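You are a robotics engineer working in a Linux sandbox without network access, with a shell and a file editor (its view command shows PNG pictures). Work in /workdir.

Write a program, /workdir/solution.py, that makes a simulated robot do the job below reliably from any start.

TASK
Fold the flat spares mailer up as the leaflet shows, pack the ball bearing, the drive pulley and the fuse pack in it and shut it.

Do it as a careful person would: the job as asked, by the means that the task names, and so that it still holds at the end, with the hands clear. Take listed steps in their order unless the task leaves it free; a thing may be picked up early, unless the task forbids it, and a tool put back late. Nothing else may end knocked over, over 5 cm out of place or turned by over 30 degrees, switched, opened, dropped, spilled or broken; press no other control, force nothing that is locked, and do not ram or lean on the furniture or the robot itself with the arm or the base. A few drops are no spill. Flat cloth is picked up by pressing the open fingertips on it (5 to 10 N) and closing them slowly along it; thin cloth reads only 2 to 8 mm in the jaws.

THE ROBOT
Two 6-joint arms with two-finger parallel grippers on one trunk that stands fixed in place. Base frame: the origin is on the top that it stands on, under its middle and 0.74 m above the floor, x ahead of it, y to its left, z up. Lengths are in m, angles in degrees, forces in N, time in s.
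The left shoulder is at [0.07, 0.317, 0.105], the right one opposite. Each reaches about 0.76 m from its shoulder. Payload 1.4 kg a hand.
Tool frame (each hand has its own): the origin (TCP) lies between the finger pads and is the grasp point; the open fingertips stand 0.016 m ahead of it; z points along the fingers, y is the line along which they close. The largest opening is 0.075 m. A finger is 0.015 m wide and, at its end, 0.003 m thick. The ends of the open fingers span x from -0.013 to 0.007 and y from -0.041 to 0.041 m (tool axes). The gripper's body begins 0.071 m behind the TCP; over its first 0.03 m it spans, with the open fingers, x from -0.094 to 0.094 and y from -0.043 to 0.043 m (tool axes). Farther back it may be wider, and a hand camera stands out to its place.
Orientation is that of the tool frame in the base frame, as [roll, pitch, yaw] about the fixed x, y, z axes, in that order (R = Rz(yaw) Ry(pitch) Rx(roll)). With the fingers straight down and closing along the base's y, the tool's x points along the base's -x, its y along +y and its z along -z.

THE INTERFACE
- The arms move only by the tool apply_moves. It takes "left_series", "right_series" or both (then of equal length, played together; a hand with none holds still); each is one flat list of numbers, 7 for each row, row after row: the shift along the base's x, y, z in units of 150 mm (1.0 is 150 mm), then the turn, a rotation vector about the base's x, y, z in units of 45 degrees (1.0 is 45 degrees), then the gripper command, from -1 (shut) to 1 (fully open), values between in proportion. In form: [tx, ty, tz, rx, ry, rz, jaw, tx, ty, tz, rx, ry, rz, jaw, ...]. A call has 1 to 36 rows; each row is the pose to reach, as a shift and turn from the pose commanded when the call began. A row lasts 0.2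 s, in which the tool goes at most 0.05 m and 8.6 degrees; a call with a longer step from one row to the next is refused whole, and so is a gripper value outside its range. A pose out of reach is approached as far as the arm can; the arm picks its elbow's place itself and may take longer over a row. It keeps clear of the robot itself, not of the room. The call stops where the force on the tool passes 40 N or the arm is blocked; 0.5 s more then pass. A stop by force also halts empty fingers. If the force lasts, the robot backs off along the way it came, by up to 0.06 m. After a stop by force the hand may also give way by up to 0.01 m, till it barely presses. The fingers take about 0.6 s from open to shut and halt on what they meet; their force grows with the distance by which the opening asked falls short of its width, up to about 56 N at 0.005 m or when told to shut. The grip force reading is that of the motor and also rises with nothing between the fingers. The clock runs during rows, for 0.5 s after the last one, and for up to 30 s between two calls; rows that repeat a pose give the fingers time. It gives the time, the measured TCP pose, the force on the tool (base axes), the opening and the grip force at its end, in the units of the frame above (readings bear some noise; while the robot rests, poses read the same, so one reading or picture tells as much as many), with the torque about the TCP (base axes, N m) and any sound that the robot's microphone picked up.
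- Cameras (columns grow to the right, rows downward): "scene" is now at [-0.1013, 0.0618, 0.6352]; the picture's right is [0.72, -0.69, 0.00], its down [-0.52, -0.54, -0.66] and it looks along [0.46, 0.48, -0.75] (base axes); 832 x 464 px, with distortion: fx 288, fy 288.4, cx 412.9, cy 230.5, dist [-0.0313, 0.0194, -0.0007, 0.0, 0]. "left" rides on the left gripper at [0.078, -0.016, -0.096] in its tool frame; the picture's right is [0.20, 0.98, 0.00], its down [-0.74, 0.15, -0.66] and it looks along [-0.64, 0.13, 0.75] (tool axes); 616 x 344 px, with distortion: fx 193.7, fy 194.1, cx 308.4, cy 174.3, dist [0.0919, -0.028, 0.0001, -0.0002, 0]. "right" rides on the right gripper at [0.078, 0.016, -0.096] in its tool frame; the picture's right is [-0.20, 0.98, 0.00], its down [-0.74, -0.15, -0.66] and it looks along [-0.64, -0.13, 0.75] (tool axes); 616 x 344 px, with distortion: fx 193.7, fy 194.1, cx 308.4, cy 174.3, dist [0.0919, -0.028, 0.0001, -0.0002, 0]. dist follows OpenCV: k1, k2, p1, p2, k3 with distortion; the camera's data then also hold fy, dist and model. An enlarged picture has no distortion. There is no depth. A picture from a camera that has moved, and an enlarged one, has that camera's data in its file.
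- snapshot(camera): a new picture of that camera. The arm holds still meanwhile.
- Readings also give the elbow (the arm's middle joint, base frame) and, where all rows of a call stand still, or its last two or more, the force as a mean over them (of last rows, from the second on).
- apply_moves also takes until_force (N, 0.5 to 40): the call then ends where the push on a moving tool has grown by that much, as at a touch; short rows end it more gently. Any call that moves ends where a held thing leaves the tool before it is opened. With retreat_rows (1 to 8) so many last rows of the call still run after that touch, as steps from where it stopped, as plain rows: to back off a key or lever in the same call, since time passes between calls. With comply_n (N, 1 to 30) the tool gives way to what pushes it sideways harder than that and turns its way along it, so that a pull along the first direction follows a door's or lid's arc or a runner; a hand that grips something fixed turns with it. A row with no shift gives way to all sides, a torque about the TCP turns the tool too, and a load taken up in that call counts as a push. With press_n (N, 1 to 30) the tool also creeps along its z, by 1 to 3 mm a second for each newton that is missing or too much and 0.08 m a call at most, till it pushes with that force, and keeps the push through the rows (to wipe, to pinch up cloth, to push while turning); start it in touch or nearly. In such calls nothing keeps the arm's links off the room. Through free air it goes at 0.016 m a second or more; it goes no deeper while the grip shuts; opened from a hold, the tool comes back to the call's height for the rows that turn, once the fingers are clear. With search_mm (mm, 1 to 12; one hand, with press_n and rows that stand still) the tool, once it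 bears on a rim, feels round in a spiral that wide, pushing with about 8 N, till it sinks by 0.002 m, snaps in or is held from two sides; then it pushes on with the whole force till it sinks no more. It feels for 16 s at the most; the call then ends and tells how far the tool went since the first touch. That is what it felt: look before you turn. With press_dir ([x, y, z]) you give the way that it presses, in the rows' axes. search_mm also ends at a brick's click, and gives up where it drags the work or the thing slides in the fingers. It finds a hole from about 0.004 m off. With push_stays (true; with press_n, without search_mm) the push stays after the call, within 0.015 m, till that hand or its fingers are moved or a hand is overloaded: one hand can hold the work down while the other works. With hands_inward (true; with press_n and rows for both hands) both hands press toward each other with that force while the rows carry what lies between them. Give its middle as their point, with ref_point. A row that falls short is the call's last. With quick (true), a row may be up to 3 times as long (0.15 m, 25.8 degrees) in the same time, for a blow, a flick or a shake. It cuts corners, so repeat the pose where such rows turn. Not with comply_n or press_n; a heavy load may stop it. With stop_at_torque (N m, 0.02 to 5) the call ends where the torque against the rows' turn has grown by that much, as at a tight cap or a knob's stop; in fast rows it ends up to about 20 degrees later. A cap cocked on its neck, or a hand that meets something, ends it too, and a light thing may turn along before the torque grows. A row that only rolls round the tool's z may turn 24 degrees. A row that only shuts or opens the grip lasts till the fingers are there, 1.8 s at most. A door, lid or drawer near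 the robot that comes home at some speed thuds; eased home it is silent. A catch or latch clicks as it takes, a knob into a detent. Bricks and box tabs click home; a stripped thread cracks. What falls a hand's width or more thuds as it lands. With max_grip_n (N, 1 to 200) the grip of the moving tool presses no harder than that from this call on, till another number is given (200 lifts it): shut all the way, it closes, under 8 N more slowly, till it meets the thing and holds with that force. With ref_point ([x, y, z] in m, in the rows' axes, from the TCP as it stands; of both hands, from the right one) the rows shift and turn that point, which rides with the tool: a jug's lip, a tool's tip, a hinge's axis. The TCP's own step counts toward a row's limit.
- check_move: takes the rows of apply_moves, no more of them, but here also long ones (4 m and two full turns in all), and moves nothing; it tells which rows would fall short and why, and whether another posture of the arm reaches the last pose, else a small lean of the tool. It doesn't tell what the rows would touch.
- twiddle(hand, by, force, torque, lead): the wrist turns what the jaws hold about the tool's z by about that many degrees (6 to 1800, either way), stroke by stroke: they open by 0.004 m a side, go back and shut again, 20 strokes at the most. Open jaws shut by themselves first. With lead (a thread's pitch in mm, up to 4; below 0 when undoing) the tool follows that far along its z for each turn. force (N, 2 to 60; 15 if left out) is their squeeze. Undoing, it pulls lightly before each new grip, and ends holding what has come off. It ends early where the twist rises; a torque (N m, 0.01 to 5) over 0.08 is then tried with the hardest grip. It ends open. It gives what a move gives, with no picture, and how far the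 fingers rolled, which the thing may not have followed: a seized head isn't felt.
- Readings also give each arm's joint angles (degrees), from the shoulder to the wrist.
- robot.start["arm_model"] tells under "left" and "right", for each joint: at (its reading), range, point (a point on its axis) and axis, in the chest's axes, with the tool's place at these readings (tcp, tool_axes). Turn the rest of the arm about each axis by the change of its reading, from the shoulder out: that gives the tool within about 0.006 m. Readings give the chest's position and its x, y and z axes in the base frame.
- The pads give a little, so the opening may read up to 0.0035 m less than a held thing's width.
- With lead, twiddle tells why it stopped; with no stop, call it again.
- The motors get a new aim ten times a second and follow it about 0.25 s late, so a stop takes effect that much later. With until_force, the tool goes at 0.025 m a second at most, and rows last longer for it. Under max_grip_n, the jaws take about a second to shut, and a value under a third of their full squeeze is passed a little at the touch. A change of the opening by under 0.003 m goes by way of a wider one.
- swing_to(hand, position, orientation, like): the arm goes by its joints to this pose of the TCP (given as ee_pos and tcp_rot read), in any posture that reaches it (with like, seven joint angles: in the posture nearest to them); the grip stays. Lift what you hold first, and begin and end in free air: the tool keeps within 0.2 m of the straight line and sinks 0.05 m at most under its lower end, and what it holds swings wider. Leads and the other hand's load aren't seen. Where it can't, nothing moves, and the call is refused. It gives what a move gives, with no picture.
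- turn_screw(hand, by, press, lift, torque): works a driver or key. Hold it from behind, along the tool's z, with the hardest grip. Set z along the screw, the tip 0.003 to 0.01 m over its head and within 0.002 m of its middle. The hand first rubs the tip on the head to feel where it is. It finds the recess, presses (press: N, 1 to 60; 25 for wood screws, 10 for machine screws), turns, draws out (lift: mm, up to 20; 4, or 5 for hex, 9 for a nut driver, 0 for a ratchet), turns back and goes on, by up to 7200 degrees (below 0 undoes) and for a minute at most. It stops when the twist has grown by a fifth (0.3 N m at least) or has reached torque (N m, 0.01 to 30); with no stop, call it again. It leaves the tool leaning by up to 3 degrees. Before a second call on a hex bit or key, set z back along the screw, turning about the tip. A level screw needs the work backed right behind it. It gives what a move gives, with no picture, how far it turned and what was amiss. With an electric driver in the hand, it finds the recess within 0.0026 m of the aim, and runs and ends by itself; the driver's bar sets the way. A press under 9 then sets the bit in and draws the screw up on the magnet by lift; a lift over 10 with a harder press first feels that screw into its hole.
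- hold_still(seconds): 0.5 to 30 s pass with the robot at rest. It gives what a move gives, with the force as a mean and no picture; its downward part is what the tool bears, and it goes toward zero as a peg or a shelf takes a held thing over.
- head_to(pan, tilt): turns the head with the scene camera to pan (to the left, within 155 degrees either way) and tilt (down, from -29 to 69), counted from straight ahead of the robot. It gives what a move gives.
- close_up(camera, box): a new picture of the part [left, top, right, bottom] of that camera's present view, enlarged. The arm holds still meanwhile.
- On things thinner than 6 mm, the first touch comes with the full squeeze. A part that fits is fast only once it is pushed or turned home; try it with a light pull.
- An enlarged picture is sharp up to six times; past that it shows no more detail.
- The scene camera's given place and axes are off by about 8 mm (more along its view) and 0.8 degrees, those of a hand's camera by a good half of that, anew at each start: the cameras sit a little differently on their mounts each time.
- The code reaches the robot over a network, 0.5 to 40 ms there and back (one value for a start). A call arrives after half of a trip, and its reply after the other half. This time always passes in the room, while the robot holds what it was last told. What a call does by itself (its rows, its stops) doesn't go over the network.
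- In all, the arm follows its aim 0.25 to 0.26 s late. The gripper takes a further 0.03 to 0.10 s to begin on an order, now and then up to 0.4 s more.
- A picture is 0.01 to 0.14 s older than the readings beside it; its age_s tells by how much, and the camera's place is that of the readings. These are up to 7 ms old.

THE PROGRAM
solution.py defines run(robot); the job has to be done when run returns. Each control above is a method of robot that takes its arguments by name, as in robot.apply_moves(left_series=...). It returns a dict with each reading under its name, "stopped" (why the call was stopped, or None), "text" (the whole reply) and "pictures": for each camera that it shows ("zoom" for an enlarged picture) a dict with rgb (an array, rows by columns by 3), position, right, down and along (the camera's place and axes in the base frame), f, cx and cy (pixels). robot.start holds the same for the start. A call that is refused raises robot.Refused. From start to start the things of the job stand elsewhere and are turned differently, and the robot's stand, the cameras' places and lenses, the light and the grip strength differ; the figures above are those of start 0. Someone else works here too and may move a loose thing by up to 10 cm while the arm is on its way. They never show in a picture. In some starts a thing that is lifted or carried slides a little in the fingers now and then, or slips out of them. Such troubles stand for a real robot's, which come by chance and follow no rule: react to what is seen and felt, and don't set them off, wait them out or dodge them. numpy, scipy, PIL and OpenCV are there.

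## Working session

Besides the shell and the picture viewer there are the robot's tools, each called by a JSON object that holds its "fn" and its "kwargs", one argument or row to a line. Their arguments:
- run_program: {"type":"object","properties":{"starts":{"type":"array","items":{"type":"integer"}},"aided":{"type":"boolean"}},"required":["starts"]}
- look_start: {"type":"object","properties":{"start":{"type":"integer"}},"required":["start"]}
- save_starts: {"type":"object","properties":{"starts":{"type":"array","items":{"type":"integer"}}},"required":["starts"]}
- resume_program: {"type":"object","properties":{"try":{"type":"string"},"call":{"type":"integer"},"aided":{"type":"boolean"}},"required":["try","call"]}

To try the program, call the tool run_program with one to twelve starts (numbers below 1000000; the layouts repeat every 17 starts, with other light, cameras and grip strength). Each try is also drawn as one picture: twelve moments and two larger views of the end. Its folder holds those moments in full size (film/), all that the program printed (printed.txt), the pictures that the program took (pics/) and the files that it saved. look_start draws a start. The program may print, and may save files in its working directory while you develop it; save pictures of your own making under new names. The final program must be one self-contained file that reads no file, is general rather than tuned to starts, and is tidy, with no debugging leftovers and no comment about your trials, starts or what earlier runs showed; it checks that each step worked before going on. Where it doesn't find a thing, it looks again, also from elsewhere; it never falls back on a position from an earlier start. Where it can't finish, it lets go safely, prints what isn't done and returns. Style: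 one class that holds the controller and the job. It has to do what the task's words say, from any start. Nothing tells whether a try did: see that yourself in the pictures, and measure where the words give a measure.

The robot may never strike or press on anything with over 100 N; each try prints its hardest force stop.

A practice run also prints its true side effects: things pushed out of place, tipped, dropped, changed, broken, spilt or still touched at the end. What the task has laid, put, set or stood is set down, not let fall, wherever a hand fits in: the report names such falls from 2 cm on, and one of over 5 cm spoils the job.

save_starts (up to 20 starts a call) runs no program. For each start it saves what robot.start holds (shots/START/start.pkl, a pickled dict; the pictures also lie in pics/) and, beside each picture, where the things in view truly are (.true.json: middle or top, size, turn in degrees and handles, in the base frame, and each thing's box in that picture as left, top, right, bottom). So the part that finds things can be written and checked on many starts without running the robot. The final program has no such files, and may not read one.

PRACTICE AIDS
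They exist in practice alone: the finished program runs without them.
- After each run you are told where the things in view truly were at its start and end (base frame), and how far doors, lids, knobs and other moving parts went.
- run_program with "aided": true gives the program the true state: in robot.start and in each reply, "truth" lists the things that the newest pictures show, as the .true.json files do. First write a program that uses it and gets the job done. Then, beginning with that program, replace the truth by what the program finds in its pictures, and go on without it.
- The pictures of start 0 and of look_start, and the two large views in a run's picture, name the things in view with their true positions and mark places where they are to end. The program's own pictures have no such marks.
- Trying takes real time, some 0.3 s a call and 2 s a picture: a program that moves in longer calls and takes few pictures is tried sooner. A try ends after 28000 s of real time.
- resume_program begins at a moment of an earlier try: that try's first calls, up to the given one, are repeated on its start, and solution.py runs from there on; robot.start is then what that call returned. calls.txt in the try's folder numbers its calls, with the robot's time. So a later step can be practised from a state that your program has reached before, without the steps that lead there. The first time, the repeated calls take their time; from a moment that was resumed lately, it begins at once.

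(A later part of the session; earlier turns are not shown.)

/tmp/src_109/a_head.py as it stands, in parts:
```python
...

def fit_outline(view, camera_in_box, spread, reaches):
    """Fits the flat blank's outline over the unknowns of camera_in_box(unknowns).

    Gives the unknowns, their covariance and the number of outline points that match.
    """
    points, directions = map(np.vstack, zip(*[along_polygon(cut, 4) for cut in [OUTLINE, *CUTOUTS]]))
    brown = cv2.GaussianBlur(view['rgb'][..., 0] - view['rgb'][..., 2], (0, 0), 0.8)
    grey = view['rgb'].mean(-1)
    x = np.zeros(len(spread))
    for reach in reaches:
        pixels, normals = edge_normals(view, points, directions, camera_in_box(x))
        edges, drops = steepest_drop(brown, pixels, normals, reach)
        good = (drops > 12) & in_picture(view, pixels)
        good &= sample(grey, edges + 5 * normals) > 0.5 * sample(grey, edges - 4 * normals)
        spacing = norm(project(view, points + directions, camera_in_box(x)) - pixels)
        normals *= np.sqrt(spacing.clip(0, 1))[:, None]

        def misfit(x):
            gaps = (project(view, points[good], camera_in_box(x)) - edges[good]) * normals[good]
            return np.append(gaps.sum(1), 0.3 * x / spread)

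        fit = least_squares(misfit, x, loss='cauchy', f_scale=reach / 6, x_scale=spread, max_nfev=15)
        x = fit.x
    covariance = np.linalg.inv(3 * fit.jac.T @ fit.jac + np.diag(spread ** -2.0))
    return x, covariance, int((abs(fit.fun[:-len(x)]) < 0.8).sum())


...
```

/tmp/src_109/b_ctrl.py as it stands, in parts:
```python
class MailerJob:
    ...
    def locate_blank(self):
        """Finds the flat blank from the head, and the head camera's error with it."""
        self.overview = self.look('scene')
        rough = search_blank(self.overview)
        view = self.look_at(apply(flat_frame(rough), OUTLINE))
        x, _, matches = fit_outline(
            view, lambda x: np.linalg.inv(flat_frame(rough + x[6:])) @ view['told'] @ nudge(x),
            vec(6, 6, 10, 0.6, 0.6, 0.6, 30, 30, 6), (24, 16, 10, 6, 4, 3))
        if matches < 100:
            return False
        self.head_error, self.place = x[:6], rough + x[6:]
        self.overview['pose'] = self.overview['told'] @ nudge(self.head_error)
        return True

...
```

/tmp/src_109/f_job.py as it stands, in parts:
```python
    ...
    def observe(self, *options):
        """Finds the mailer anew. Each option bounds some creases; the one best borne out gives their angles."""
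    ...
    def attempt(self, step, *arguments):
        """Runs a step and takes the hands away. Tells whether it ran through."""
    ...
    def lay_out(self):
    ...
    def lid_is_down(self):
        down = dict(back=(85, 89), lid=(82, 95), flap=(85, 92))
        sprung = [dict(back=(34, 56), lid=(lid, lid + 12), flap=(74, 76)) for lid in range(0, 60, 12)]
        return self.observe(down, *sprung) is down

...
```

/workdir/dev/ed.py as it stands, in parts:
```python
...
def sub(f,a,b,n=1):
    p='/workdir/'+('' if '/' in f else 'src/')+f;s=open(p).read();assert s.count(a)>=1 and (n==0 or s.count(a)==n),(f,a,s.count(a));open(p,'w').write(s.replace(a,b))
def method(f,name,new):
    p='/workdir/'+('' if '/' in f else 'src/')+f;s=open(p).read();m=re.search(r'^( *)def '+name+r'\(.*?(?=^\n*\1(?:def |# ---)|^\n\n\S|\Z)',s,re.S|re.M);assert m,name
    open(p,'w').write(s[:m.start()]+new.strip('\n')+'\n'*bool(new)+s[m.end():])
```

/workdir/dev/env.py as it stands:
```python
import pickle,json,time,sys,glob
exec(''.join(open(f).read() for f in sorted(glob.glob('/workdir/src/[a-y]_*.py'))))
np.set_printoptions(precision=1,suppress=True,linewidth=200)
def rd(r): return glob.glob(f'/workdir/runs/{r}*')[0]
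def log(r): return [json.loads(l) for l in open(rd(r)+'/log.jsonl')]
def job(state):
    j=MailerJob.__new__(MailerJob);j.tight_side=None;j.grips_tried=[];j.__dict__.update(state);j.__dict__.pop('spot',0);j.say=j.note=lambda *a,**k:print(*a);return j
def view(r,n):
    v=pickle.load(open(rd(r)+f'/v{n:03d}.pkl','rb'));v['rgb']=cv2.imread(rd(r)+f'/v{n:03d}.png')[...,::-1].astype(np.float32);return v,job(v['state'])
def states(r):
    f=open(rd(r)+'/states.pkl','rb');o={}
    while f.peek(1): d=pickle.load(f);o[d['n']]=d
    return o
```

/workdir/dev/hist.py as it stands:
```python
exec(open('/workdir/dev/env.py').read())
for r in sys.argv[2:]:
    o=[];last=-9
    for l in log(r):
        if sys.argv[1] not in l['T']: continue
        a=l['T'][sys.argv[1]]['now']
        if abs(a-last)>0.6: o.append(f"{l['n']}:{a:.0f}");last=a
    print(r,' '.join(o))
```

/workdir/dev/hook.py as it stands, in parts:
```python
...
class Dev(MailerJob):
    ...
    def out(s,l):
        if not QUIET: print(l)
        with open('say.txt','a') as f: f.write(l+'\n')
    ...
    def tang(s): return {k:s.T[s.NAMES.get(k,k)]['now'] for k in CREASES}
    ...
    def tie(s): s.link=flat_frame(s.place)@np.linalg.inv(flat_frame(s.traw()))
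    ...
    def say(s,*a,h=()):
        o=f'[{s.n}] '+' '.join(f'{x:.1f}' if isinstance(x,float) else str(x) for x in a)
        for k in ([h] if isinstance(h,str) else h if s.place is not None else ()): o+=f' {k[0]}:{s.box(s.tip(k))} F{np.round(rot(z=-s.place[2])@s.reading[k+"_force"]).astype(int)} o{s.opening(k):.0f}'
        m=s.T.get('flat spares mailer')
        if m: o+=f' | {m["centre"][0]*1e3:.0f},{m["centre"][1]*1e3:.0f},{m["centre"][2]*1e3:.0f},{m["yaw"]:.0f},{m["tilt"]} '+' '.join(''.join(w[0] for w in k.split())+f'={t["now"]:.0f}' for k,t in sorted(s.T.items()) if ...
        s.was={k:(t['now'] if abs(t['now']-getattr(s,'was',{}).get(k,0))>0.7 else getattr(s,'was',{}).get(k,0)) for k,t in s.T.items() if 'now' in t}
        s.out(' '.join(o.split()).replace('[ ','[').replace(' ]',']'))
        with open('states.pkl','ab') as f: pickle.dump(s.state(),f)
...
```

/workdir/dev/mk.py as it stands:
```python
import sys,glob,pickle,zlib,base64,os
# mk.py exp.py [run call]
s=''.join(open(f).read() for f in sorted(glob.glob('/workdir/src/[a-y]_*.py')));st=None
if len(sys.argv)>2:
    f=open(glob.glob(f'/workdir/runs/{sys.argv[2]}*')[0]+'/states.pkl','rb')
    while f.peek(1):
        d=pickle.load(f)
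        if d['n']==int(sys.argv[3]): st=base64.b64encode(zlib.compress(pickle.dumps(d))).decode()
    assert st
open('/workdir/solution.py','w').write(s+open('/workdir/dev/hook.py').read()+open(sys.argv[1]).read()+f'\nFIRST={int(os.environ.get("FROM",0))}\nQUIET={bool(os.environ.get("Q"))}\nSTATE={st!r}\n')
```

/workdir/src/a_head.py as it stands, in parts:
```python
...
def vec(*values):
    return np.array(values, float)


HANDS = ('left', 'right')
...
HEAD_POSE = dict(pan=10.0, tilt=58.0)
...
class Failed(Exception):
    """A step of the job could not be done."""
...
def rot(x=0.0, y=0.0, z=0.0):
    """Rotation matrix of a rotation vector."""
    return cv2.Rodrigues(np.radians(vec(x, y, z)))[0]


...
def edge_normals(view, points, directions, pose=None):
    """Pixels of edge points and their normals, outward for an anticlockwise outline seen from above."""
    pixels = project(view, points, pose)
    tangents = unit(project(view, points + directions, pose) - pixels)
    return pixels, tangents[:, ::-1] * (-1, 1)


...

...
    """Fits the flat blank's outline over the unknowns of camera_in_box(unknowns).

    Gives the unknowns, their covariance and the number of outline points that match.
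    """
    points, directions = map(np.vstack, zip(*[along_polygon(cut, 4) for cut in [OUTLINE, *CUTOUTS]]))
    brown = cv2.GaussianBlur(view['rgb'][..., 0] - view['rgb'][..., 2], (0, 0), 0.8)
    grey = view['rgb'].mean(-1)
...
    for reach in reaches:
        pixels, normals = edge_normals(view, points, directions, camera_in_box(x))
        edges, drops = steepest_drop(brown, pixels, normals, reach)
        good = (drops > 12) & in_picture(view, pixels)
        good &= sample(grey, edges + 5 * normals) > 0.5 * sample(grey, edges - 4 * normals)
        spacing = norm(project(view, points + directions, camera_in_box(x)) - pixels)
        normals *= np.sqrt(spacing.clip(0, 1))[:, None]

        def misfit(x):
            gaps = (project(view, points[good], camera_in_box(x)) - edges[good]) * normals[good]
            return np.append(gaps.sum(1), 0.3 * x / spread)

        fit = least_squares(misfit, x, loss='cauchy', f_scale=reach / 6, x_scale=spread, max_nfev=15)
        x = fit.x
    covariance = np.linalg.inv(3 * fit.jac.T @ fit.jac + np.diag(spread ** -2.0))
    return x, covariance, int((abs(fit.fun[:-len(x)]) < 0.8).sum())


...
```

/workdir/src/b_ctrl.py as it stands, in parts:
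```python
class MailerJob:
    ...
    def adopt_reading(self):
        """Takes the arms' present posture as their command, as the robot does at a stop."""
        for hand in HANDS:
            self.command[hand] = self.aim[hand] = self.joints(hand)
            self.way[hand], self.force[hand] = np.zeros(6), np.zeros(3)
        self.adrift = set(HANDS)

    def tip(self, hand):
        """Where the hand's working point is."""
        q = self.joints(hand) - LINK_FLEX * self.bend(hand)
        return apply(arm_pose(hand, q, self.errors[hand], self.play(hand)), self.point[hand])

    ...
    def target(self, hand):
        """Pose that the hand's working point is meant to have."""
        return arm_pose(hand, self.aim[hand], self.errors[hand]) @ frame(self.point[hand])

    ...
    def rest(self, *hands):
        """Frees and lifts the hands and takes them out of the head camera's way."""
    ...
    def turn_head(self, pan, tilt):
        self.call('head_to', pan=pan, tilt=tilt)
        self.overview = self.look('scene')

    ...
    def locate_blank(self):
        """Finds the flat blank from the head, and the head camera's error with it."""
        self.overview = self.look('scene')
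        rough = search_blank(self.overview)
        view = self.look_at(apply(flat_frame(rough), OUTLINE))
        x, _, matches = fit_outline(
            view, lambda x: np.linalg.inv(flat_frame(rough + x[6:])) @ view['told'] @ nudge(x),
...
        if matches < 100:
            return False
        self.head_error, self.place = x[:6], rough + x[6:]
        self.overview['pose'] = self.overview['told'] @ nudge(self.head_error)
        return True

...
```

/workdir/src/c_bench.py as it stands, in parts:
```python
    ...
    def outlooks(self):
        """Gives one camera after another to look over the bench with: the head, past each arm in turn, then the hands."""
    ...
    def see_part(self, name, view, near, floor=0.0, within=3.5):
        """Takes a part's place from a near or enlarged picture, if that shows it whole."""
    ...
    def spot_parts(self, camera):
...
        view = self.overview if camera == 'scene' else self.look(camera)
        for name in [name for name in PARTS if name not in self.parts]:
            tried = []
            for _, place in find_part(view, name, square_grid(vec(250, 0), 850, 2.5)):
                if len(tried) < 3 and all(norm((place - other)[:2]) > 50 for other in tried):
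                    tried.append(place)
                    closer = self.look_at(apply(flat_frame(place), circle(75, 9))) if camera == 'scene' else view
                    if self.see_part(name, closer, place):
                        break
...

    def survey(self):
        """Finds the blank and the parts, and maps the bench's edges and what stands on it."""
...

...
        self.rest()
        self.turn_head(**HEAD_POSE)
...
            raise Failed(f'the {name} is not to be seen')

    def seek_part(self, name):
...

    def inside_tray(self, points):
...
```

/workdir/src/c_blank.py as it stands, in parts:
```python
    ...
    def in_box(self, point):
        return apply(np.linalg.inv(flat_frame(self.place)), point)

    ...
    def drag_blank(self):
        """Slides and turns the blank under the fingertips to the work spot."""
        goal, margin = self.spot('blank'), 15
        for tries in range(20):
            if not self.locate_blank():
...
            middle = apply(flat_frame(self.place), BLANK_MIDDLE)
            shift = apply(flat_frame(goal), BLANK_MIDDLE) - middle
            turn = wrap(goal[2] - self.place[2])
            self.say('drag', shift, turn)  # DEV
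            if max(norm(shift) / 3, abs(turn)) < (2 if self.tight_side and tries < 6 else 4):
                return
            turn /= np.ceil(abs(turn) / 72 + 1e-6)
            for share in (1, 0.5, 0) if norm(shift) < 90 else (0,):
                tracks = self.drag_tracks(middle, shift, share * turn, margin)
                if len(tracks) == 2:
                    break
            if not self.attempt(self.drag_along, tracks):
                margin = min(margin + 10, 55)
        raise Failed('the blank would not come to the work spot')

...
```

View /tmp/s.png

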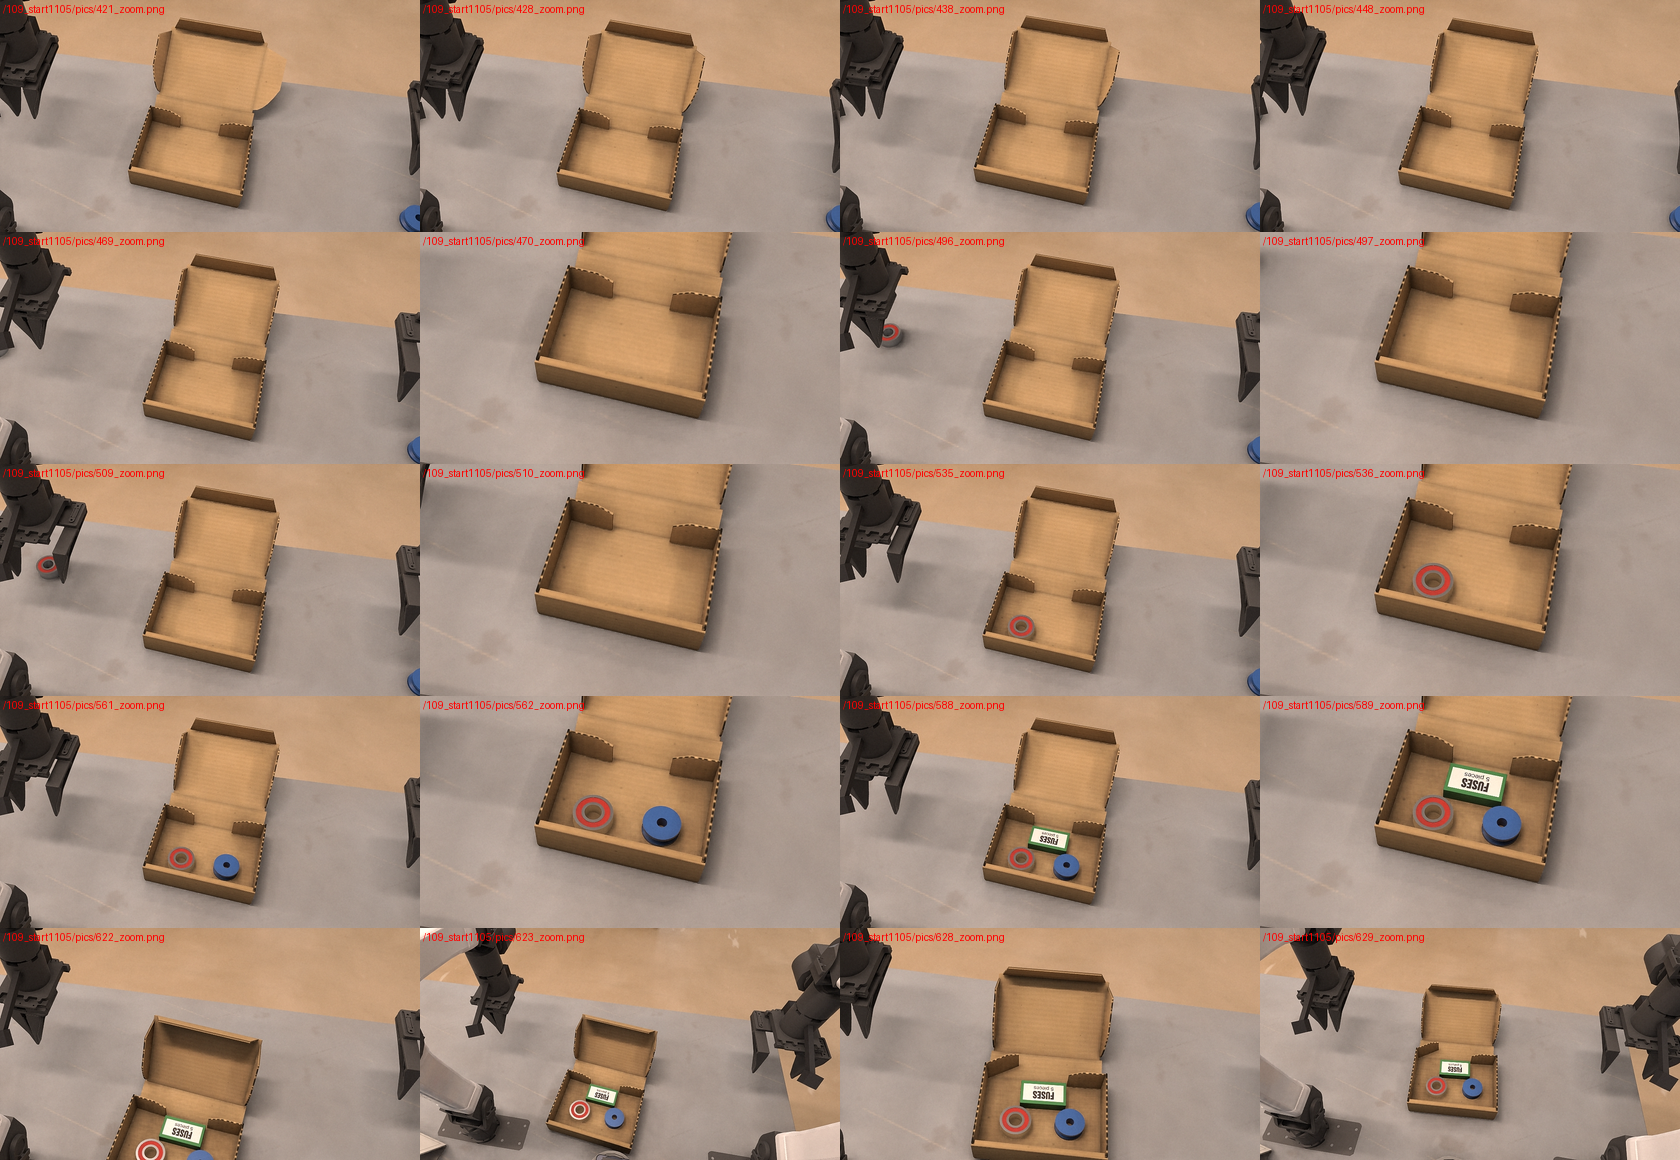

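```bash
cd /workdir
cat > /tmp/e.py <<'EOF'
exec(open('/workdir/dev/ed.py').read())
sub('a_head.py','def fit_outline(view, camera_in_box, spread, reaches):','def fit_outline(view, camera_in_box, spread, reaches, first=0):')
sub('a_head.py','''    x = np.zeros(len(spread))
    for reach in reaches:
        pixels, normals = edge_normals(view, points, directions, camera_in_box(x))''','''    x = np.zeros(len(spread)) + first
    for reach in reaches:
        pixels, normals = edge_normals(view, points, directions, camera_in_box(x))''')
sub('b_ctrl.py','''            vec(6, 6, 10, 0.6, 0.6, 0.6, 30, 30, 6), (24, 16, 10, 6, 4, 3))''','''            vec(6, 6, 10, 0.6, 0.6, 0.6, 30, 30, 6), (24, 16, 10, 6, 4, 3), first=vec(*self.head_error, 0, 0, 0))''')
sub('c_blank.py','''            if not self.locate_blank():
                raise Failed('the blank is not to be seen')
''','''            if not self.locate_blank():
                self.seek('blank', lambda camera: camera == 'scene' and self.locate_blank())
''')
method('c_bench.py','seek_part','''    def seek(self, name, found):
        """Looks from one outlook after another till found(camera) holds."""
        seen = any(map(found, self.outlooks()))
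        self.rest()
        self.turn_head(**HEAD_POSE)
        if not seen:
            raise Failed(f'the {name} is not to be seen')

    def seek_part(self, name):
        self.seek(name, lambda camera: name in self.spot_parts(camera))
''')
sub('c_bench.py','''        """Takes a closer look at whatever has the colour of a missing part."""''','''        """Takes a closer look at whatever has the colour of a missing part. Gives the parts that are known then."""''')
sub('c_bench.py','''                    if self.see_part(name, closer, place):
                        break
''','''                    if self.see_part(name, closer, place):
                        break
        return self.parts
''')
EOF
python3 /tmp/e.py; grep -n "seek_part" src/*.py; cat > dev/x.py <<'EOF'
ONCE=False
def main(s):
    s.survey();s.lay_out();s.say('OK',s.head_error);print(s.n,s.head_error)
EOF
Q=1 python3 dev/mk.py dev/x.py
```

```text
src/c_bench.py:82:    def seek_part(self, name):
src/f_job.py:92:                    self.seek_part(name)
src/f_job.py:202:                    self.seek_part(name)
```

{"fn": "run_program", "kwargs": {
  "starts": [1105,1109,1117],
  "aided": true
}}

```text
start 1105: the program ran to its end; ended at 269 s after 193 calls; force stops 0; side effects: none; picture: runs/110_start1105/film.png
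truly, at the start (base frame, m): flat spares mailer middle [0.2, 0.208, 0.002], turned 95.0 degrees; ball bearing middle [0.303, 0.433, 0.009], turned 164.0 degrees; flat spares mailer inside top [0.198, 0.208, 0.003], turned 95.0 degrees; drive pulley middle [0.269, 0.004, 0.009], turned 158.0 degrees; fuse pack middle [0.357, 0.532, 0.009], turned -174.0 degrees; leaflet middle [-0.041, 0.591, 0.133], turned 78.0 degrees; flat spares mailer right side middle [0.19, 0.323, 0.002], turned to 0.0 degrees (shut 90.0, open 0.0); flat spares mailer right back ear middle [0.098, 0.315, 0.002], turned to 0.0 degrees (shut 90.0, open 0.0); flat spares mailer right front ear middle [0.284, 0.331, 0.002], turned to -0.0 degrees (shut 90.0, open 0.0); flat spares mailer right lid wing middle [0.007, 0.297, 0.002], turned to 0.0 degrees (shut 90.0, open 0.0); flat spares mailer back wall middle [0.107, 0.2, 0.002], turned to -0.0 degrees (shut 90.0, open 0.0); flat spares mailer front wall middle [0.293, 0.216, 0.002], turned to -0.0 degrees (shut 90.0, open 0.0); flat spares mailer wall top middle [0.32, 0.218, 0.002], turned to -0.0 degrees (shut 90.0, open 0.0); flat spares mailer inner wall middle [0.347, 0.221, 0.002], turned to -0.0 degrees (shut 90.0, open 0.0); flat spares mailer lid middle [0.019, 0.192, 0.002], turned to -0.0 degrees (shut 90.0, open 0.0); flat spares mailer left front ear middle [0.304, 0.101, 0.002], turned to -0.0 degrees (shut 90.0, open 0.0)
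truly, at the end (base frame, m): flat spares mailer middle [0.28, 0.021, 0.002], turned -91.0 degrees; ball bearing middle [0.303, 0.433, 0.009], turned 164.0 degrees; flat spares mailer inside top [0.282, 0.021, 0.003], turned -91.0 degrees; drive pulley middle [0.19, 0.42, 0.009], turned -80.0 degrees; fuse pack middle [0.357, 0.532, 0.009], turned -174.0 degrees; flat spares mailer left side middle [0.282, 0.137, 0.002], turned to -0.0 degrees (shut 90.0, open 0.0); flat spares mailer left front ear middle [0.187, 0.137, 0.002], turned to 0.1 degrees (shut 90.0, open 0.0); flat spares mailer left back ear middle [0.374, 0.135, 0.002], turned to 0.2 degrees (shut 90.0, open 0.0); flat spares mailer right side middle [0.279, -0.095, 0.002], turned to -0.0 degrees (shut 90.0, open 0.0); flat spares mailer right front ear middle [0.184, -0.094, 0.002], turned to 0.1 degrees (shut 90.0, open 0.0); flat spares mailer right back ear middle [0.372, -0.095, 0.002], turned to 0.2 degrees (shut 90.0, open 0.0); flat spares mailer left lid wing middle [0.466, 0.124, 0.002], turned to 0.2 degrees (shut 90.0, open 0.0); flat spares mailer front wall middle [0.187, 0.022, 0.002], turned to 0.1 degrees (shut 90.0, open 0.0); flat spares mailer wall top middle [0.16, 0.022, 0.002], turned to -0.1 degrees (shut 90.0, open 0.0); flat spares mailer inner wall middle [0.133, 0.022, 0.002], turned to 0.1 degrees (shut 90.0, open 0.0); flat spares mailer back wall middle [0.374, 0.02, 0.002], turned to 0.0 degrees (shut 90.0, open 0.0)
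truly, parts that move: flat spares mailer right side turns from 90 (shut) to 0 (open) degrees: 0 at the start, 0 to 0.2 on the way, -0 at the end; flat spares mailer right back ear turns from 90 (shut) to 0 (open) degrees: 0 at the start, 0 to 0.2 on the way, 0.2 at the end; flat spares mailer right front ear turns from 90 (shut) to 0 (open) degrees: -0 at the start, -0 to 0.2 on the way, 0.1 at the end; flat spares mailer right lid wing turns from 90 (shut) to 0 (open) degrees: 0 at the start, 0 to 0.2 on the way, 0.2 at the end; flat spares mailer back wall turns from 90 (shut) to 0 (open) degrees: -0 at the start, -0.1 to -0 on the way, 0 at the end; flat spares mailer front wall turns from 90 (shut) to 0 (open) degrees: -0 at the start, -0 to 0.1 on the way, 0.1 at the end; flat spares mailer wall top turns from 90 (shut) to 0 (open) degrees: -0 at the start, -0.3 to -0 on the way, -0.1 at the end; flat spares mailer inner wall turns from 90 (shut) to 0 (open) degrees: -0 at the start, -0 to 0.3 on the way, 0.1 at the end
193 [-0.  -1.6 -7.7  0.4 -0.2  0.2]

start 1109: the program ran to its end; ended at 240 s after 186 calls; force stops 0; side effects: none; picture: runs/110_start1109/film.png
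truly, at the start (base frame, m): flat spares mailer middle [0.258, 0.089, 0.002], turned -12.0 degrees; ball bearing middle [0.223, 0.487, 0.009], turned 112.0 degrees; flat spares mailer inside top [0.258, 0.09, 0.003], turned -12.0 degrees; drive pulley middle [0.384, -0.153, 0.009], turned -179.0 degrees; fuse pack middle [0.193, 0.609, 0.009], turned 1.0 degrees; flat spares mailer right lid wing middle [0.398, 0.248, 0.002], turned to 0.0 degrees (shut 90.0, open 0.0); flat spares mailer lid flap middle [0.312, 0.348, 0.002], turned to 0.0 degrees (shut 90.0, open 0.0); flat spares mailer lid middle [0.295, 0.266, 0.002], turned to -0.0 degrees (shut 90.0, open 0.0); flat spares mailer right back ear middle [0.39, 0.156, 0.002], turned to 0.0 degrees (shut 90.0, open 0.0); flat spares mailer back wall middle [0.277, 0.18, 0.002], turned to -0.0 degrees (shut 90.0, open 0.0); flat spares mailer left lid wing middle [0.193, 0.29, 0.002], turned to 0.0 degrees (shut 90.0, open 0.0); flat spares mailer right side middle [0.371, 0.065, 0.002], turned to 0.0 degrees (shut 90.0, open 0.0); flat spares mailer left back ear middle [0.164, 0.203, 0.002], turned to 0.0 degrees (shut 90.0, open 0.0); flat spares mailer right front ear middle [0.352, -0.028, 0.002], turned to -0.0 degrees (shut 90.0, open 0.0); flat spares mailer inner wall middle [0.228, -0.056, 0.002], turned to 0.0 degrees (shut 90.0, open 0.0); flat spares mailer left side middle [0.145, 0.112, 0.002], turned to 0.0 degrees (shut 90.0, open 0.0)
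truly, at the end (base frame, m): flat spares mailer middle [0.283, 0.021, 0.002], turned -91.0 degrees; ball bearing middle [0.223, 0.487, 0.009], turned 112.0 degrees; flat spares mailer inside top [0.285, 0.021, 0.003], turned -91.0 degrees; drive pulley middle [0.227, -0.327, 0.009], turned 61.0 degrees; flat spares mailer left side middle [0.284, 0.137, 0.002], turned to -0.0 degrees (shut 90.0, open 0.0); flat spares mailer left front ear middle [0.189, 0.138, 0.002], turned to 0.1 degrees (shut 90.0, open 0.0); flat spares mailer left back ear middle [0.377, 0.136, 0.002], turned to 0.1 degrees (shut 90.0, open 0.0); flat spares mailer right side middle [0.282, -0.095, 0.002], turned to -0.0 degrees (shut 90.0, open 0.0); flat spares mailer right front ear middle [0.187, -0.093, 0.002], turned to 0.1 degrees (shut 90.0, open 0.0); flat spares mailer right back ear middle [0.374, -0.095, 0.002], turned to 0.2 degrees (shut 90.0, open 0.0); flat spares mailer left lid wing middle [0.468, 0.124, 0.002], turned to 0.2 degrees (shut 90.0, open 0.0); flat spares mailer front wall middle [0.19, 0.022, 0.002], turned to 0.0 degrees (shut 90.0, open 0.0); flat spares mailer wall top middle [0.162, 0.022, 0.002], turned to 0.1 degrees (shut 90.0, open 0.0); flat spares mailer back wall middle [0.376, 0.02, 0.002], turned to 0.0 degrees (shut 90.0, open 0.0); flat spares mailer inner wall middle [0.135, 0.023, 0.002], turned to -0.0 degrees (shut 90.0, open 0.0); flat spares mailer right lid wing middle [0.466, -0.086, 0.002], turned to 0.2 degrees (shut 90.0, open 0.0)
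truly, parts that move: flat spares mailer right lid wing turns from 90 (shut) to 0 (open) degrees: 0 at the start, 0 to 0.2 on the way, 0.2 at the end; flat spares mailer lid flap turns from 90 (shut) to 0 (open) degrees: 0 at the start, 0 to 0 on the way, 0 at the end; flat spares mailer lid turns from 90 (shut) to 0 (open) degrees: -0 at the start, -0.2 to -0 on the way, -0 at the end; flat spares mailer right back ear turns from 90 (shut) to 0 (open) degrees: 0 at the start, 0 to 0.2 on the way, 0.2 at the end; flat spares mailer back wall turns from 90 (shut) to 0 (open) degrees: -0 at the start, -0 to 0.1 on the way, 0 at the end; flat spares mailer left lid wing turns from 90 (shut) to 0 (open) degrees: 0 at the start, 0 to 0.2 on the way, 0.2 at the end; flat spares mailer right side turns from 90 (shut) to 0 (open) degrees: 0 at the start, 0 to 0.1 on the way, -0 at the end; flat spares mailer left back ear turns from 90 (shut) to 0 (open) degrees: 0 at the start, 0 to 0.1 on the way, 0.1 at the end
186 [ 0.1 -1.7 -9.5 -1.3  0.9 -0.4]

start 1117: the program ran to its end; ended at 166 s after 144 calls; force stops 0; side effects: none; picture: runs/110_start1117/film.png
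truly, at the start (base frame, m): flat spares mailer middle [0.16, 0.082, 0.002], turned -65.0 degrees; ball bearing middle [0.043, -0.106, 0.009], turned -71.0 degrees; flat spares mailer inside top [0.162, 0.083, 0.003], turned -65.0 degrees; drive pulley middle [0.002, 0.481, 0.009], turned -38.0 degrees; fuse pack middle [0.145, -0.188, 0.009], turned -38.0 degrees; flat spares mailer lid flap middle [0.399, 0.196, 0.002], turned to 0.0 degrees (shut 90.0, open 0.0); leaflet middle [0.454, -0.246, 0.133], turned -88.0 degrees; flat spares mailer left lid wing middle [0.281, 0.256, 0.002], turned to 0.0 degrees (shut 90.0, open 0.0); flat spares mailer lid middle [0.324, 0.16, 0.002], turned to -0.0 degrees (shut 90.0, open 0.0); flat spares mailer left back ear middle [0.194, 0.226, 0.002], turned to 0.0 degrees (shut 90.0, open 0.0); flat spares mailer right lid wing middle [0.371, 0.066, 0.002], turned to 0.0 degrees (shut 90.0, open 0.0); flat spares mailer back wall middle [0.244, 0.122, 0.002], turned to -0.0 degrees (shut 90.0, open 0.0); parts carton middle [0.487, 0.53, 0.032], turned -90.0 degrees; parts bin middle [0.475, 0.53, 0.038], turned -92.0 degrees; flat spares mailer right side middle [0.21, -0.022, 0.002], turned to 0.0 degrees (shut 90.0, open 0.0); flat spares mailer right back ear middle [0.293, 0.018, 0.002], turned to 0.0 degrees (shut 90.0, open 0.0)
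truly, at the end (base frame, m): flat spares mailer middle [0.247, 0.114, 0.002], turned -89.0 degrees; ball bearing middle [0.234, -0.401, 0.009], turned 31.0 degrees; flat spares mailer inside top [0.248, 0.114, 0.003], turned -89.0 degrees; drive pulley middle [0.002, 0.481, 0.009], turned -38.0 degrees; fuse pack middle [0.145, -0.188, 0.009], turned -38.0 degrees; flat spares mailer left side middle [0.245, 0.23, 0.002], turned to 0.0 degrees (shut 90.0, open 0.0); flat spares mailer left back ear middle [0.338, 0.231, 0.002], turned to 0.1 degrees (shut 90.0, open 0.0); flat spares mailer left front ear middle [0.15, 0.228, 0.002], turned to 0.1 degrees (shut 90.0, open 0.0); leaflet middle [0.454, -0.246, 0.133], turned -88.0 degrees; flat spares mailer left lid wing middle [0.43, 0.222, 0.002], turned to 0.0 degrees (shut 90.0, open 0.0); flat spares mailer back wall middle [0.34, 0.115, 0.002], turned to 0.0 degrees (shut 90.0, open 0.0); flat spares mailer front wall middle [0.154, 0.113, 0.002], turned to 0.0 degrees (shut 90.0, open 0.0); flat spares mailer wall top middle [0.126, 0.113, 0.002], turned to 0.0 degrees (shut 90.0, open 0.0); flat spares mailer inner wall middle [0.099, 0.112, 0.002], turned to -0.0 degrees (shut 90.0, open 0.0); flat spares mailer lid middle [0.428, 0.117, 0.002], turned to -0.0 degrees (shut 90.0, open 0.0); flat spares mailer right side middle [0.248, -0.001, 0.002], turned to -0.0 degrees (shut 90.0, open 0.0)
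truly, parts that move: flat spares mailer lid flap turns from 90 (shut) to 0 (open) degrees: 0 at the start, 0 to 0 on the way, 0 at the end; flat spares mailer left lid wing turns from 90 (shut) to 0 (open) degrees: 0 at the start, 0 to 0 on the way, 0 at the end; flat spares mailer lid turns from 90 (shut) to 0 (open) degrees: -0 at the start, -0 to -0 on the way, -0 at the end; flat spares mailer left back ear turns from 90 (shut) to 0 (open) degrees: 0 at the start, 0 to 0.1 on the way, 0.1 at the end; flat spares mailer right lid wing turns from 90 (shut) to 0 (open) degrees: 0 at the start, 0 to 0 on the way, 0 at the end; flat spares mailer back wall turns from 90 (shut) to 0 (open) degrees: -0 at the start, -0 to -0 on the way, 0 at the end; flat spares mailer right side turns from 90 (shut) to 0 (open) degrees: 0 at the start, 0 to 0 on the way, -0 at the end; flat spares mailer right back ear turns from 90 (shut) to 0 (open) degrees: 0 at the start, 0 to 0.1 on the way, 0.1 at the end
144 [-0.1 -1.7 -9.1 -1.1 -0.2  0.2]
```

```bash
cd /workdir; cat > dev/pre.py <<'EOF'
def pre(s,back=30,place=None):
    s.reading=s.robot.start;s.adopt_reading();s.rest();s.turn_head(**HEAD_POSE)
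    s.angles.update({k:90. for k in s.angles});s.angles.update(front=89.5,top=84,inner=95.5,back=back,lid=0,flap=74)
    if place is not None: s.place=vec(*place)
    s.link=np.eye(4);s.observe({'back':(20,55)});s.tie();s.observe({'back':(20,55),'left wing':(40,100),'right wing':(40,100)})
    s.out(str({k:round(v) for k,v in s.tang().items()}))
EOF
cat dev/pre.py > dev/x.py; cat >> dev/x.py <<'EOF'
ONCE=False
def main(s):
    pre(s);s.PANEL='lid'
    s.WATCH=('back','lid','flap','left wing','right wing')
    s.attempt(s.shut_lid,'right');s.say('after')
    print(s.lid_is_down())
EOF
python3 dev/mk.py dev/x.py 110_start1105 193
```

```text
(no output)
```

{"fn": "resume_program", "kwargs": {
  "try": "109_start1105",
  "call": 537,
  "aided": true
}}

```text
start 1105: the program ran to its end; ended at 1237 s after 40 calls; force stops 0; side effects: none; picture: runs/111_start1105/film.png
truly, at the start (base frame, m): flat spares mailer middle [0.2, 0.208, 0.002], turned 95.0 degrees; ball bearing middle [0.303, 0.433, 0.009], turned 164.0 degrees; flat spares mailer inside top [0.198, 0.208, 0.003], turned 95.0 degrees; drive pulley middle [0.269, 0.004, 0.009], turned 158.0 degrees; fuse pack middle [0.357, 0.532, 0.009], turned -174.0 degrees; leaflet middle [-0.041, 0.591, 0.133], turned 78.0 degrees; flat spares mailer right side middle [0.19, 0.323, 0.002], turned to 0.0 degrees (shut 90.0, open 0.0); flat spares mailer right back ear middle [0.098, 0.315, 0.002], turned to 0.0 degrees (shut 90.0, open 0.0); flat spares mailer right front ear middle [0.284, 0.331, 0.002], turned to -0.0 degrees (shut 90.0, open 0.0); flat spares mailer right lid wing middle [0.007, 0.297, 0.002], turned to 0.0 degrees (shut 90.0, open 0.0); flat spares mailer back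 wall middle [0.107, 0.2, 0.002], turned to -0.0 degrees (shut 90.0, open 0.0); flat spares mailer front wall middle [0.293, 0.216, 0.002], turned to -0.0 degrees (shut 90.0, open 0.0); flat spares mailer wall top middle [0.32, 0.218, 0.002], turned to -0.0 degrees (shut 90.0, open 0.0); flat spares mailer inner wall middle [0.347, 0.221, 0.002], turned to -0.0 degrees (shut 90.0, open 0.0); flat spares mailer lid middle [0.019, 0.192, 0.002], turned to -0.0 degrees (shut 90.0, open 0.0); flat spares mailer left front ear middle [0.304, 0.101, 0.002], turned to -0.0 degrees (shut 90.0, open 0.0)
truly, at the end (base frame, m): flat spares mailer middle [0.172, 0.075, 0.002], turned -103.0 degrees; ball bearing middle [0.159, 0.117, 0.012], turned 136.0 degrees; flat spares mailer inside top [0.173, 0.074, 0.003], turned -103.0 degrees; drive pulley middle [0.148, 0.038, 0.012], turned 7.0 degrees; fuse pack middle [0.202, 0.069, 0.012], turned 78.0 degrees; flat spares mailer left lid wing middle [0.301, 0.135, 0.087], turned to 89.1 degrees (shut 90.0, open 0.0); flat spares mailer left side middle [0.191, 0.163, 0.026], turned to 91.5 degrees (shut 90.0, open 0.0); flat spares mailer left back ear middle [0.249, 0.123, 0.025], turned to 92.4 degrees (shut 90.0, open 0.0); flat spares mailer left front ear middle [0.121, 0.149, 0.025], turned to 89.6 degrees (shut 90.0, open 0.0); flat spares mailer lid flap middle [0.297, 0.047, 0.151], turned to 74.5 degrees (shut 90.0, open 0.0); flat spares mailer lid middle [0.298, 0.047, 0.08], turned to 56.5 degrees (shut 90.0, open 0.0); flat spares mailer wall top middle [0.107, 0.089, 0.05], turned to 90.5 degrees (shut 90.0, open 0.0); flat spares mailer back wall middle [0.261, 0.055, 0.01], turned to 19.6 degrees (shut 90.0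, open 0.0); flat spares mailer inner wall middle [0.111, 0.088, 0.026], turned to 88.6 degrees (shut 90.0, open 0.0); flat spares mailer right lid wing middle [0.263, -0.035, 0.087], turned to 89.7 degrees (shut 90.0, open 0.0); flat spares mailer front wall middle [0.104, 0.09, 0.026], turned to 89.4 degrees (shut 90.0, open 0.0)
truly, parts that move: flat spares mailer right side turns from 90 (shut) to 0 (open) degrees: 0 at the start, 0 to 158.5 on the way, 90.6 at the end; flat spares mailer right back ear turns from 90 (shut) to 0 (open) degrees: 0 at the start, -71.2 to 156.3 on the way, 89.6 at the end; flat spares mailer right front ear turns from 90 (shut) to 0 (open) degrees: -0 at the start, -71.2 to 156.9 on the way, 89.6 at the end; flat spares mailer right lid wing turns from 90 (shut) to 0 (open) degrees: 0 at the start, 0 to 150.8 on the way, 89.7 at the end; flat spares mailer back wall turns from 90 (shut) to 0 (open) degrees: -0 at the start, -0.9 to 85.3 on the way, 19.6 at the end; flat spares mailer front wall turns from 90 (shut) to 0 (open) degrees: -0 at the start, -0 to 90.7 on the way, 89.4 at the end; flat spares mailer wall top turns from 90 (shut) to 0 (open) degrees: -0 at the start, -0 to 92.5 on the way, 90.5 at the end; flat spares mailer inner wall turns from 90 (shut) to 0 (open) degrees: -0 at the start, -0 to 139.2 on the way, 88.6 at the end
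, 'back': 0, 'lid': 0, 'flap': 0, 'left side': 89, 'right side': 90, 'left wing': 89, 'right wing': 90, 'left front ear': 90, 'right front ear': 90, 'left back ear': 92, 'right back ear': 92}
[215] 60,207.4,-2.3 F-1,7,1 41/-0/74/89/90 ;207 60,205.0,1.0 F-1,6,2 58/2/74/89/90 ;208 59,202.2,-0.0 F1,6,2 76/4/74/89/90 ;209 57,201.7,-4.8 F-1,7,2 90/10/74/89/90 ;210 56,201.2,-8.6 F1,3,-4 90/22/74/89/90 ;211 57,199.6,-13.4 F2,4,-4 91/33/74/89/90 ;212 51,203.7,-14.3 F10,-1,1 90/36/73/89/90 ;213 63,187.1,-4.2 F10,-1,1 91/37/73/89/90 ;214 72,208.3,29.3 F2,4,7 90/41/73/89/90 ;215 | 256,29,1,-106,0 bw=90 fw=89 iw=89 lbe=92 lfe=90 llw=89 ls=92 l=41 lf=73 rbe=92 rfe=90 rlw=90 rs=90 wt=91
[218] 71,197.5,26.9 F4,-1,13 90/30/101/89/90 ;216 72,197.8,26.2 F5,1,12 86/39/102/89/90 ;217 71,199.3,25.4 F5,-0,12 76/52/102/89/91 ;218 | 253,31,1,-108,0 bw=76 l=52 lf=102 rlw=91
[226] 72,201.7,24.2 F1,2,10 73/55/101/90/91 ;220 72,201.6,23.9 F1,2,12 73/58/101/90/92 ;221 72,201.2,22.8 F3,-4,13 75/58/101/90/92 ;222 72,201.8,25.3 F5,-2,8 67/59/101/90/92 ;223 74,200.6,25.1 F3,1,4 42/74/101/90/92 ;224 74,200.3,23.5 F1,-1,3 7/96/101/89/92 ;225 73,200.7,24.0 F1,1,16 -0/100/101/89/91 ;226 | 196,82,2,-103,0 bw=-0 l=100 rbe=90 rlw=91 rs=91
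[227] low r:[31.8 -9.4 80.2] F[2 2 16] o45 | 196,82,2,-102,0 lf=100
[228] 73,200.4,23.8 F1,1,-1 9/85/101/89/92 ;228 | 172,75,2,-102,0 bw=9 l=85
[231] after | 172,75,2,-103,0 bw=20 l=56 lf=74 rlw=90
obs232 [ 287.1 57. -101.6] err[123.6 -21. 1.1] 28 0.85 back=20+72 lid=56+33 flap=74+11
obs232 [292.8 54.4 -99.1] err[129.2 -23.6 3.7] -29 0.59 back=20+35 lid=56-46 flap=74-0
obs232 [228.4 55.5 -95.5] err[ 64.8 -22.5 7.3] -43 0.58 back=20+42 lid=56-44 flap=74-0
obs232 [229.9 49. -90.5] err[ 66.3 -29. 12.2] 1 0.73 back=20+27 lid=56-23 flap=74-0
obs232 [ 235. 66.4 -101.2] err[ 71.4 -11.5 1.5] -3 0.70 back=20+29 lid=56-11 flap=74+1
obs232 [ 256.4 57.3 -102.4] err[ 92.8 -20.6 0.4] -21 0.69 back=20+31 lid=56-6 flap=74-1
obs233 [ 162.8 77.4 -102.6] err[-0.8 -0.5 0.2] 78 0.96 back=20+75 lid=56+25 flap=74+16
obs233 [ 164.2 77.6 -102.5] err[ 0.6 -0.4 0.3] 88 0.93 back=20+30 lid=56-48 flap=74-10
obs233 [ 164.4 77.6 -102.5] err[ 0.8 -0.4 0.2] 121 1.00 back=20+11 lid=56-10 flap=74-1
obs233 [ 164.3 77.7 -102.5] err[ 0.7 -0.2 0.3] 122 1.00 back=20+4 lid=56-6 flap=74-19
obs233 [ 164.4 77.6 -102.5] err[ 0.8 -0.4 0.2] 122 1.00 back=20+10 lid=56-10 flap=74-1
obs233 [ 164.3 77.5 -102.6] err[ 0.7 -0.4 0.2] 106 0.92 back=20+5 lid=56+5 flap=74-8
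False
[233] end t= 1227.3 | 172,75,2,-103,0
```

```bash
cd /workdir; head -8 runs/111_start1105/say.txt | cut -c1-250; cat > /tmp/t.py <<'EOF'
exec(open('/workdir/dev/env.py').read())
r='111_start1105';S=states(r);print(list(S));j=job(S[min(k for k in S if k>200)]);print(j.place)
for l in log(r):
    if 203<=l['n']<=219:
        j.reading=l['r'];T=l['T']
        for k in('aim','command','way','force'): setattr(j,k,{h:np.array(v) for h,v in l[k].items()})
        j.point={'left':vec(0,-6,-14),'right':vec(0,39,0)}
        print(l['n'],[(j.in_box(j.tip(h)),j.in_box(j.target(h)[:3,3]),(rot(z=-j.place[2])@l['r'][h+'_force']).round()) for h in HANDS].__repr__().replace('array','').replace(' ',''),*[T[k]['now'] for k in('left side','right side','left lid wing','right lid wing','lid')],T['flat spares mailer']['centre'],T['flat spares mailer']['yaw'])
EOF
python3 /tmp/t.py; python3 dev/hist.py 'left side' 089_start51 089_start52 089_start54 089_start58 089_start62 089_start67 089_start12 089_start46 089_start57 088_start63 | awk '{printf "%s ",$1; for(i=NF-5;i<=NF;i++) if(i>1) printf "%s ",$i; print ""}'
```

```text
obs202 [263.5 26.2 -94.7] err[-8.2 2.9 -0.1] 191 1.00 back=0+33
obs203 [263.5 26.5 -94.7] err[ 0.1 0.3 -0. ] 194 1.00 back=0+33 lw=89-1 rw=90-2
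{'front': 89, 'top': 91, 'inner': 88, 'back': 0, 'lid': 0, 'flap': 0, 'left side': 89, 'right side': 90, 'left wing': 89, 'right wing': 90, 'left front ear': 90, 'right front ear': 90, 'left back ear': 92, 'right back ear': 92}
[215] 60,207.4,-2.3 F-1,7,1 41/-0/74/89/90 ;207 60,205.0,1.0 F-1,6,2 58/2/74/89/90 ;208 59,202.2,-0.0 F1,6,2 76/4/74/89/90 ;209 57,201.7,-4.8 F-1,7,2 90/10/74/89/90 ;210 56,201.2,-8.6 F1,3,-4 90/22/74/89/90 ;211 57,199.6,-13.4 F2,4,-4 91/33/74/89/90 
[218] 71,197.5,26.9 F4,-1,13 90/30/101/89/90 ;216 72,197.8,26.2 F5,1,12 86/39/102/89/90 ;217 71,199.3,25.4 F5,-0,12 76/52/102/89/91 ;218 | 253,31,1,-108,0 bw=76 l=52 lf=102 rlw=91
[226] 72,201.7,24.2 F1,2,10 73/55/101/90/91 ;220 72,201.6,23.9 F1,2,12 73/58/101/90/92 ;221 72,201.2,22.8 F3,-4,13 75/58/101/90/92 ;222 72,201.8,25.3 F5,-2,8 67/59/101/90/92 ;223 74,200.6,25.1 F3,1,4 42/74/101/90/92 ;224 74,200.3,23.5 F1,-1,3 7/96/10
[227] low r:[31.8 -9.4 80.2] F[2 2 16] o45 | 196,82,2,-102,0 lf=100
[228] 73,200.4,23.8 F1,1,-1 9/85/101/89/92 ;228 | 172,75,2,-102,0 bw=9 l=85
[202, 203, 215, 218, 226, 227, 228, 231, 233]
[263.5  26.2 -94.7]
089_start51 295:87 296:89 311:89 315:90 319:89 475:90 
089_start52 382:84 391:85 392:88 407:90 556:90 558:90 
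089_start54 341:83 342:83 343:89 359:90 505:89 526:90 
089_start58 308:88 318:84 320:88 335:90 526:89 547:90 
089_start62 357:87 372:88 373:89 376:90 381:89 591:90 
089_start67 311:89 326:89 334:89 343:90 474:89 495:90 
089_start12 315:89 322:88 330:90 332:91 351:90 383:90 
089_start46 216:82 223:88 228:86 230:89 249:90 264:89 
089_start57 445:90 448:88 450:89 461:90 691:89 712:90 
088_start63 560:89 Traceback (most recent call last):
  File "/tmp/t.py", line 8, in <module>
    print(l['n'],[(j.in_box(j.tip(h)),j.in_box(j.target(h)[:3,3]),(rot(z=-j.place[2])@l['r'][h+'_force']).round()) for h in HANDS].__repr__().replace('array','').replace(' ',''),*[T[k]['now'] for k in('left side','right side','left lid wing','right lid wing','lid')],T['flat spares mailer']['centre'],T['flat spares mailer']['yaw'])
                            ~~~~~^^^
  File "<string>", line 619, in tip
  File "<string>", line 602, in joints
  File "<string>", line 598, in read_pose
KeyError: 'left_tcp_rot'
```

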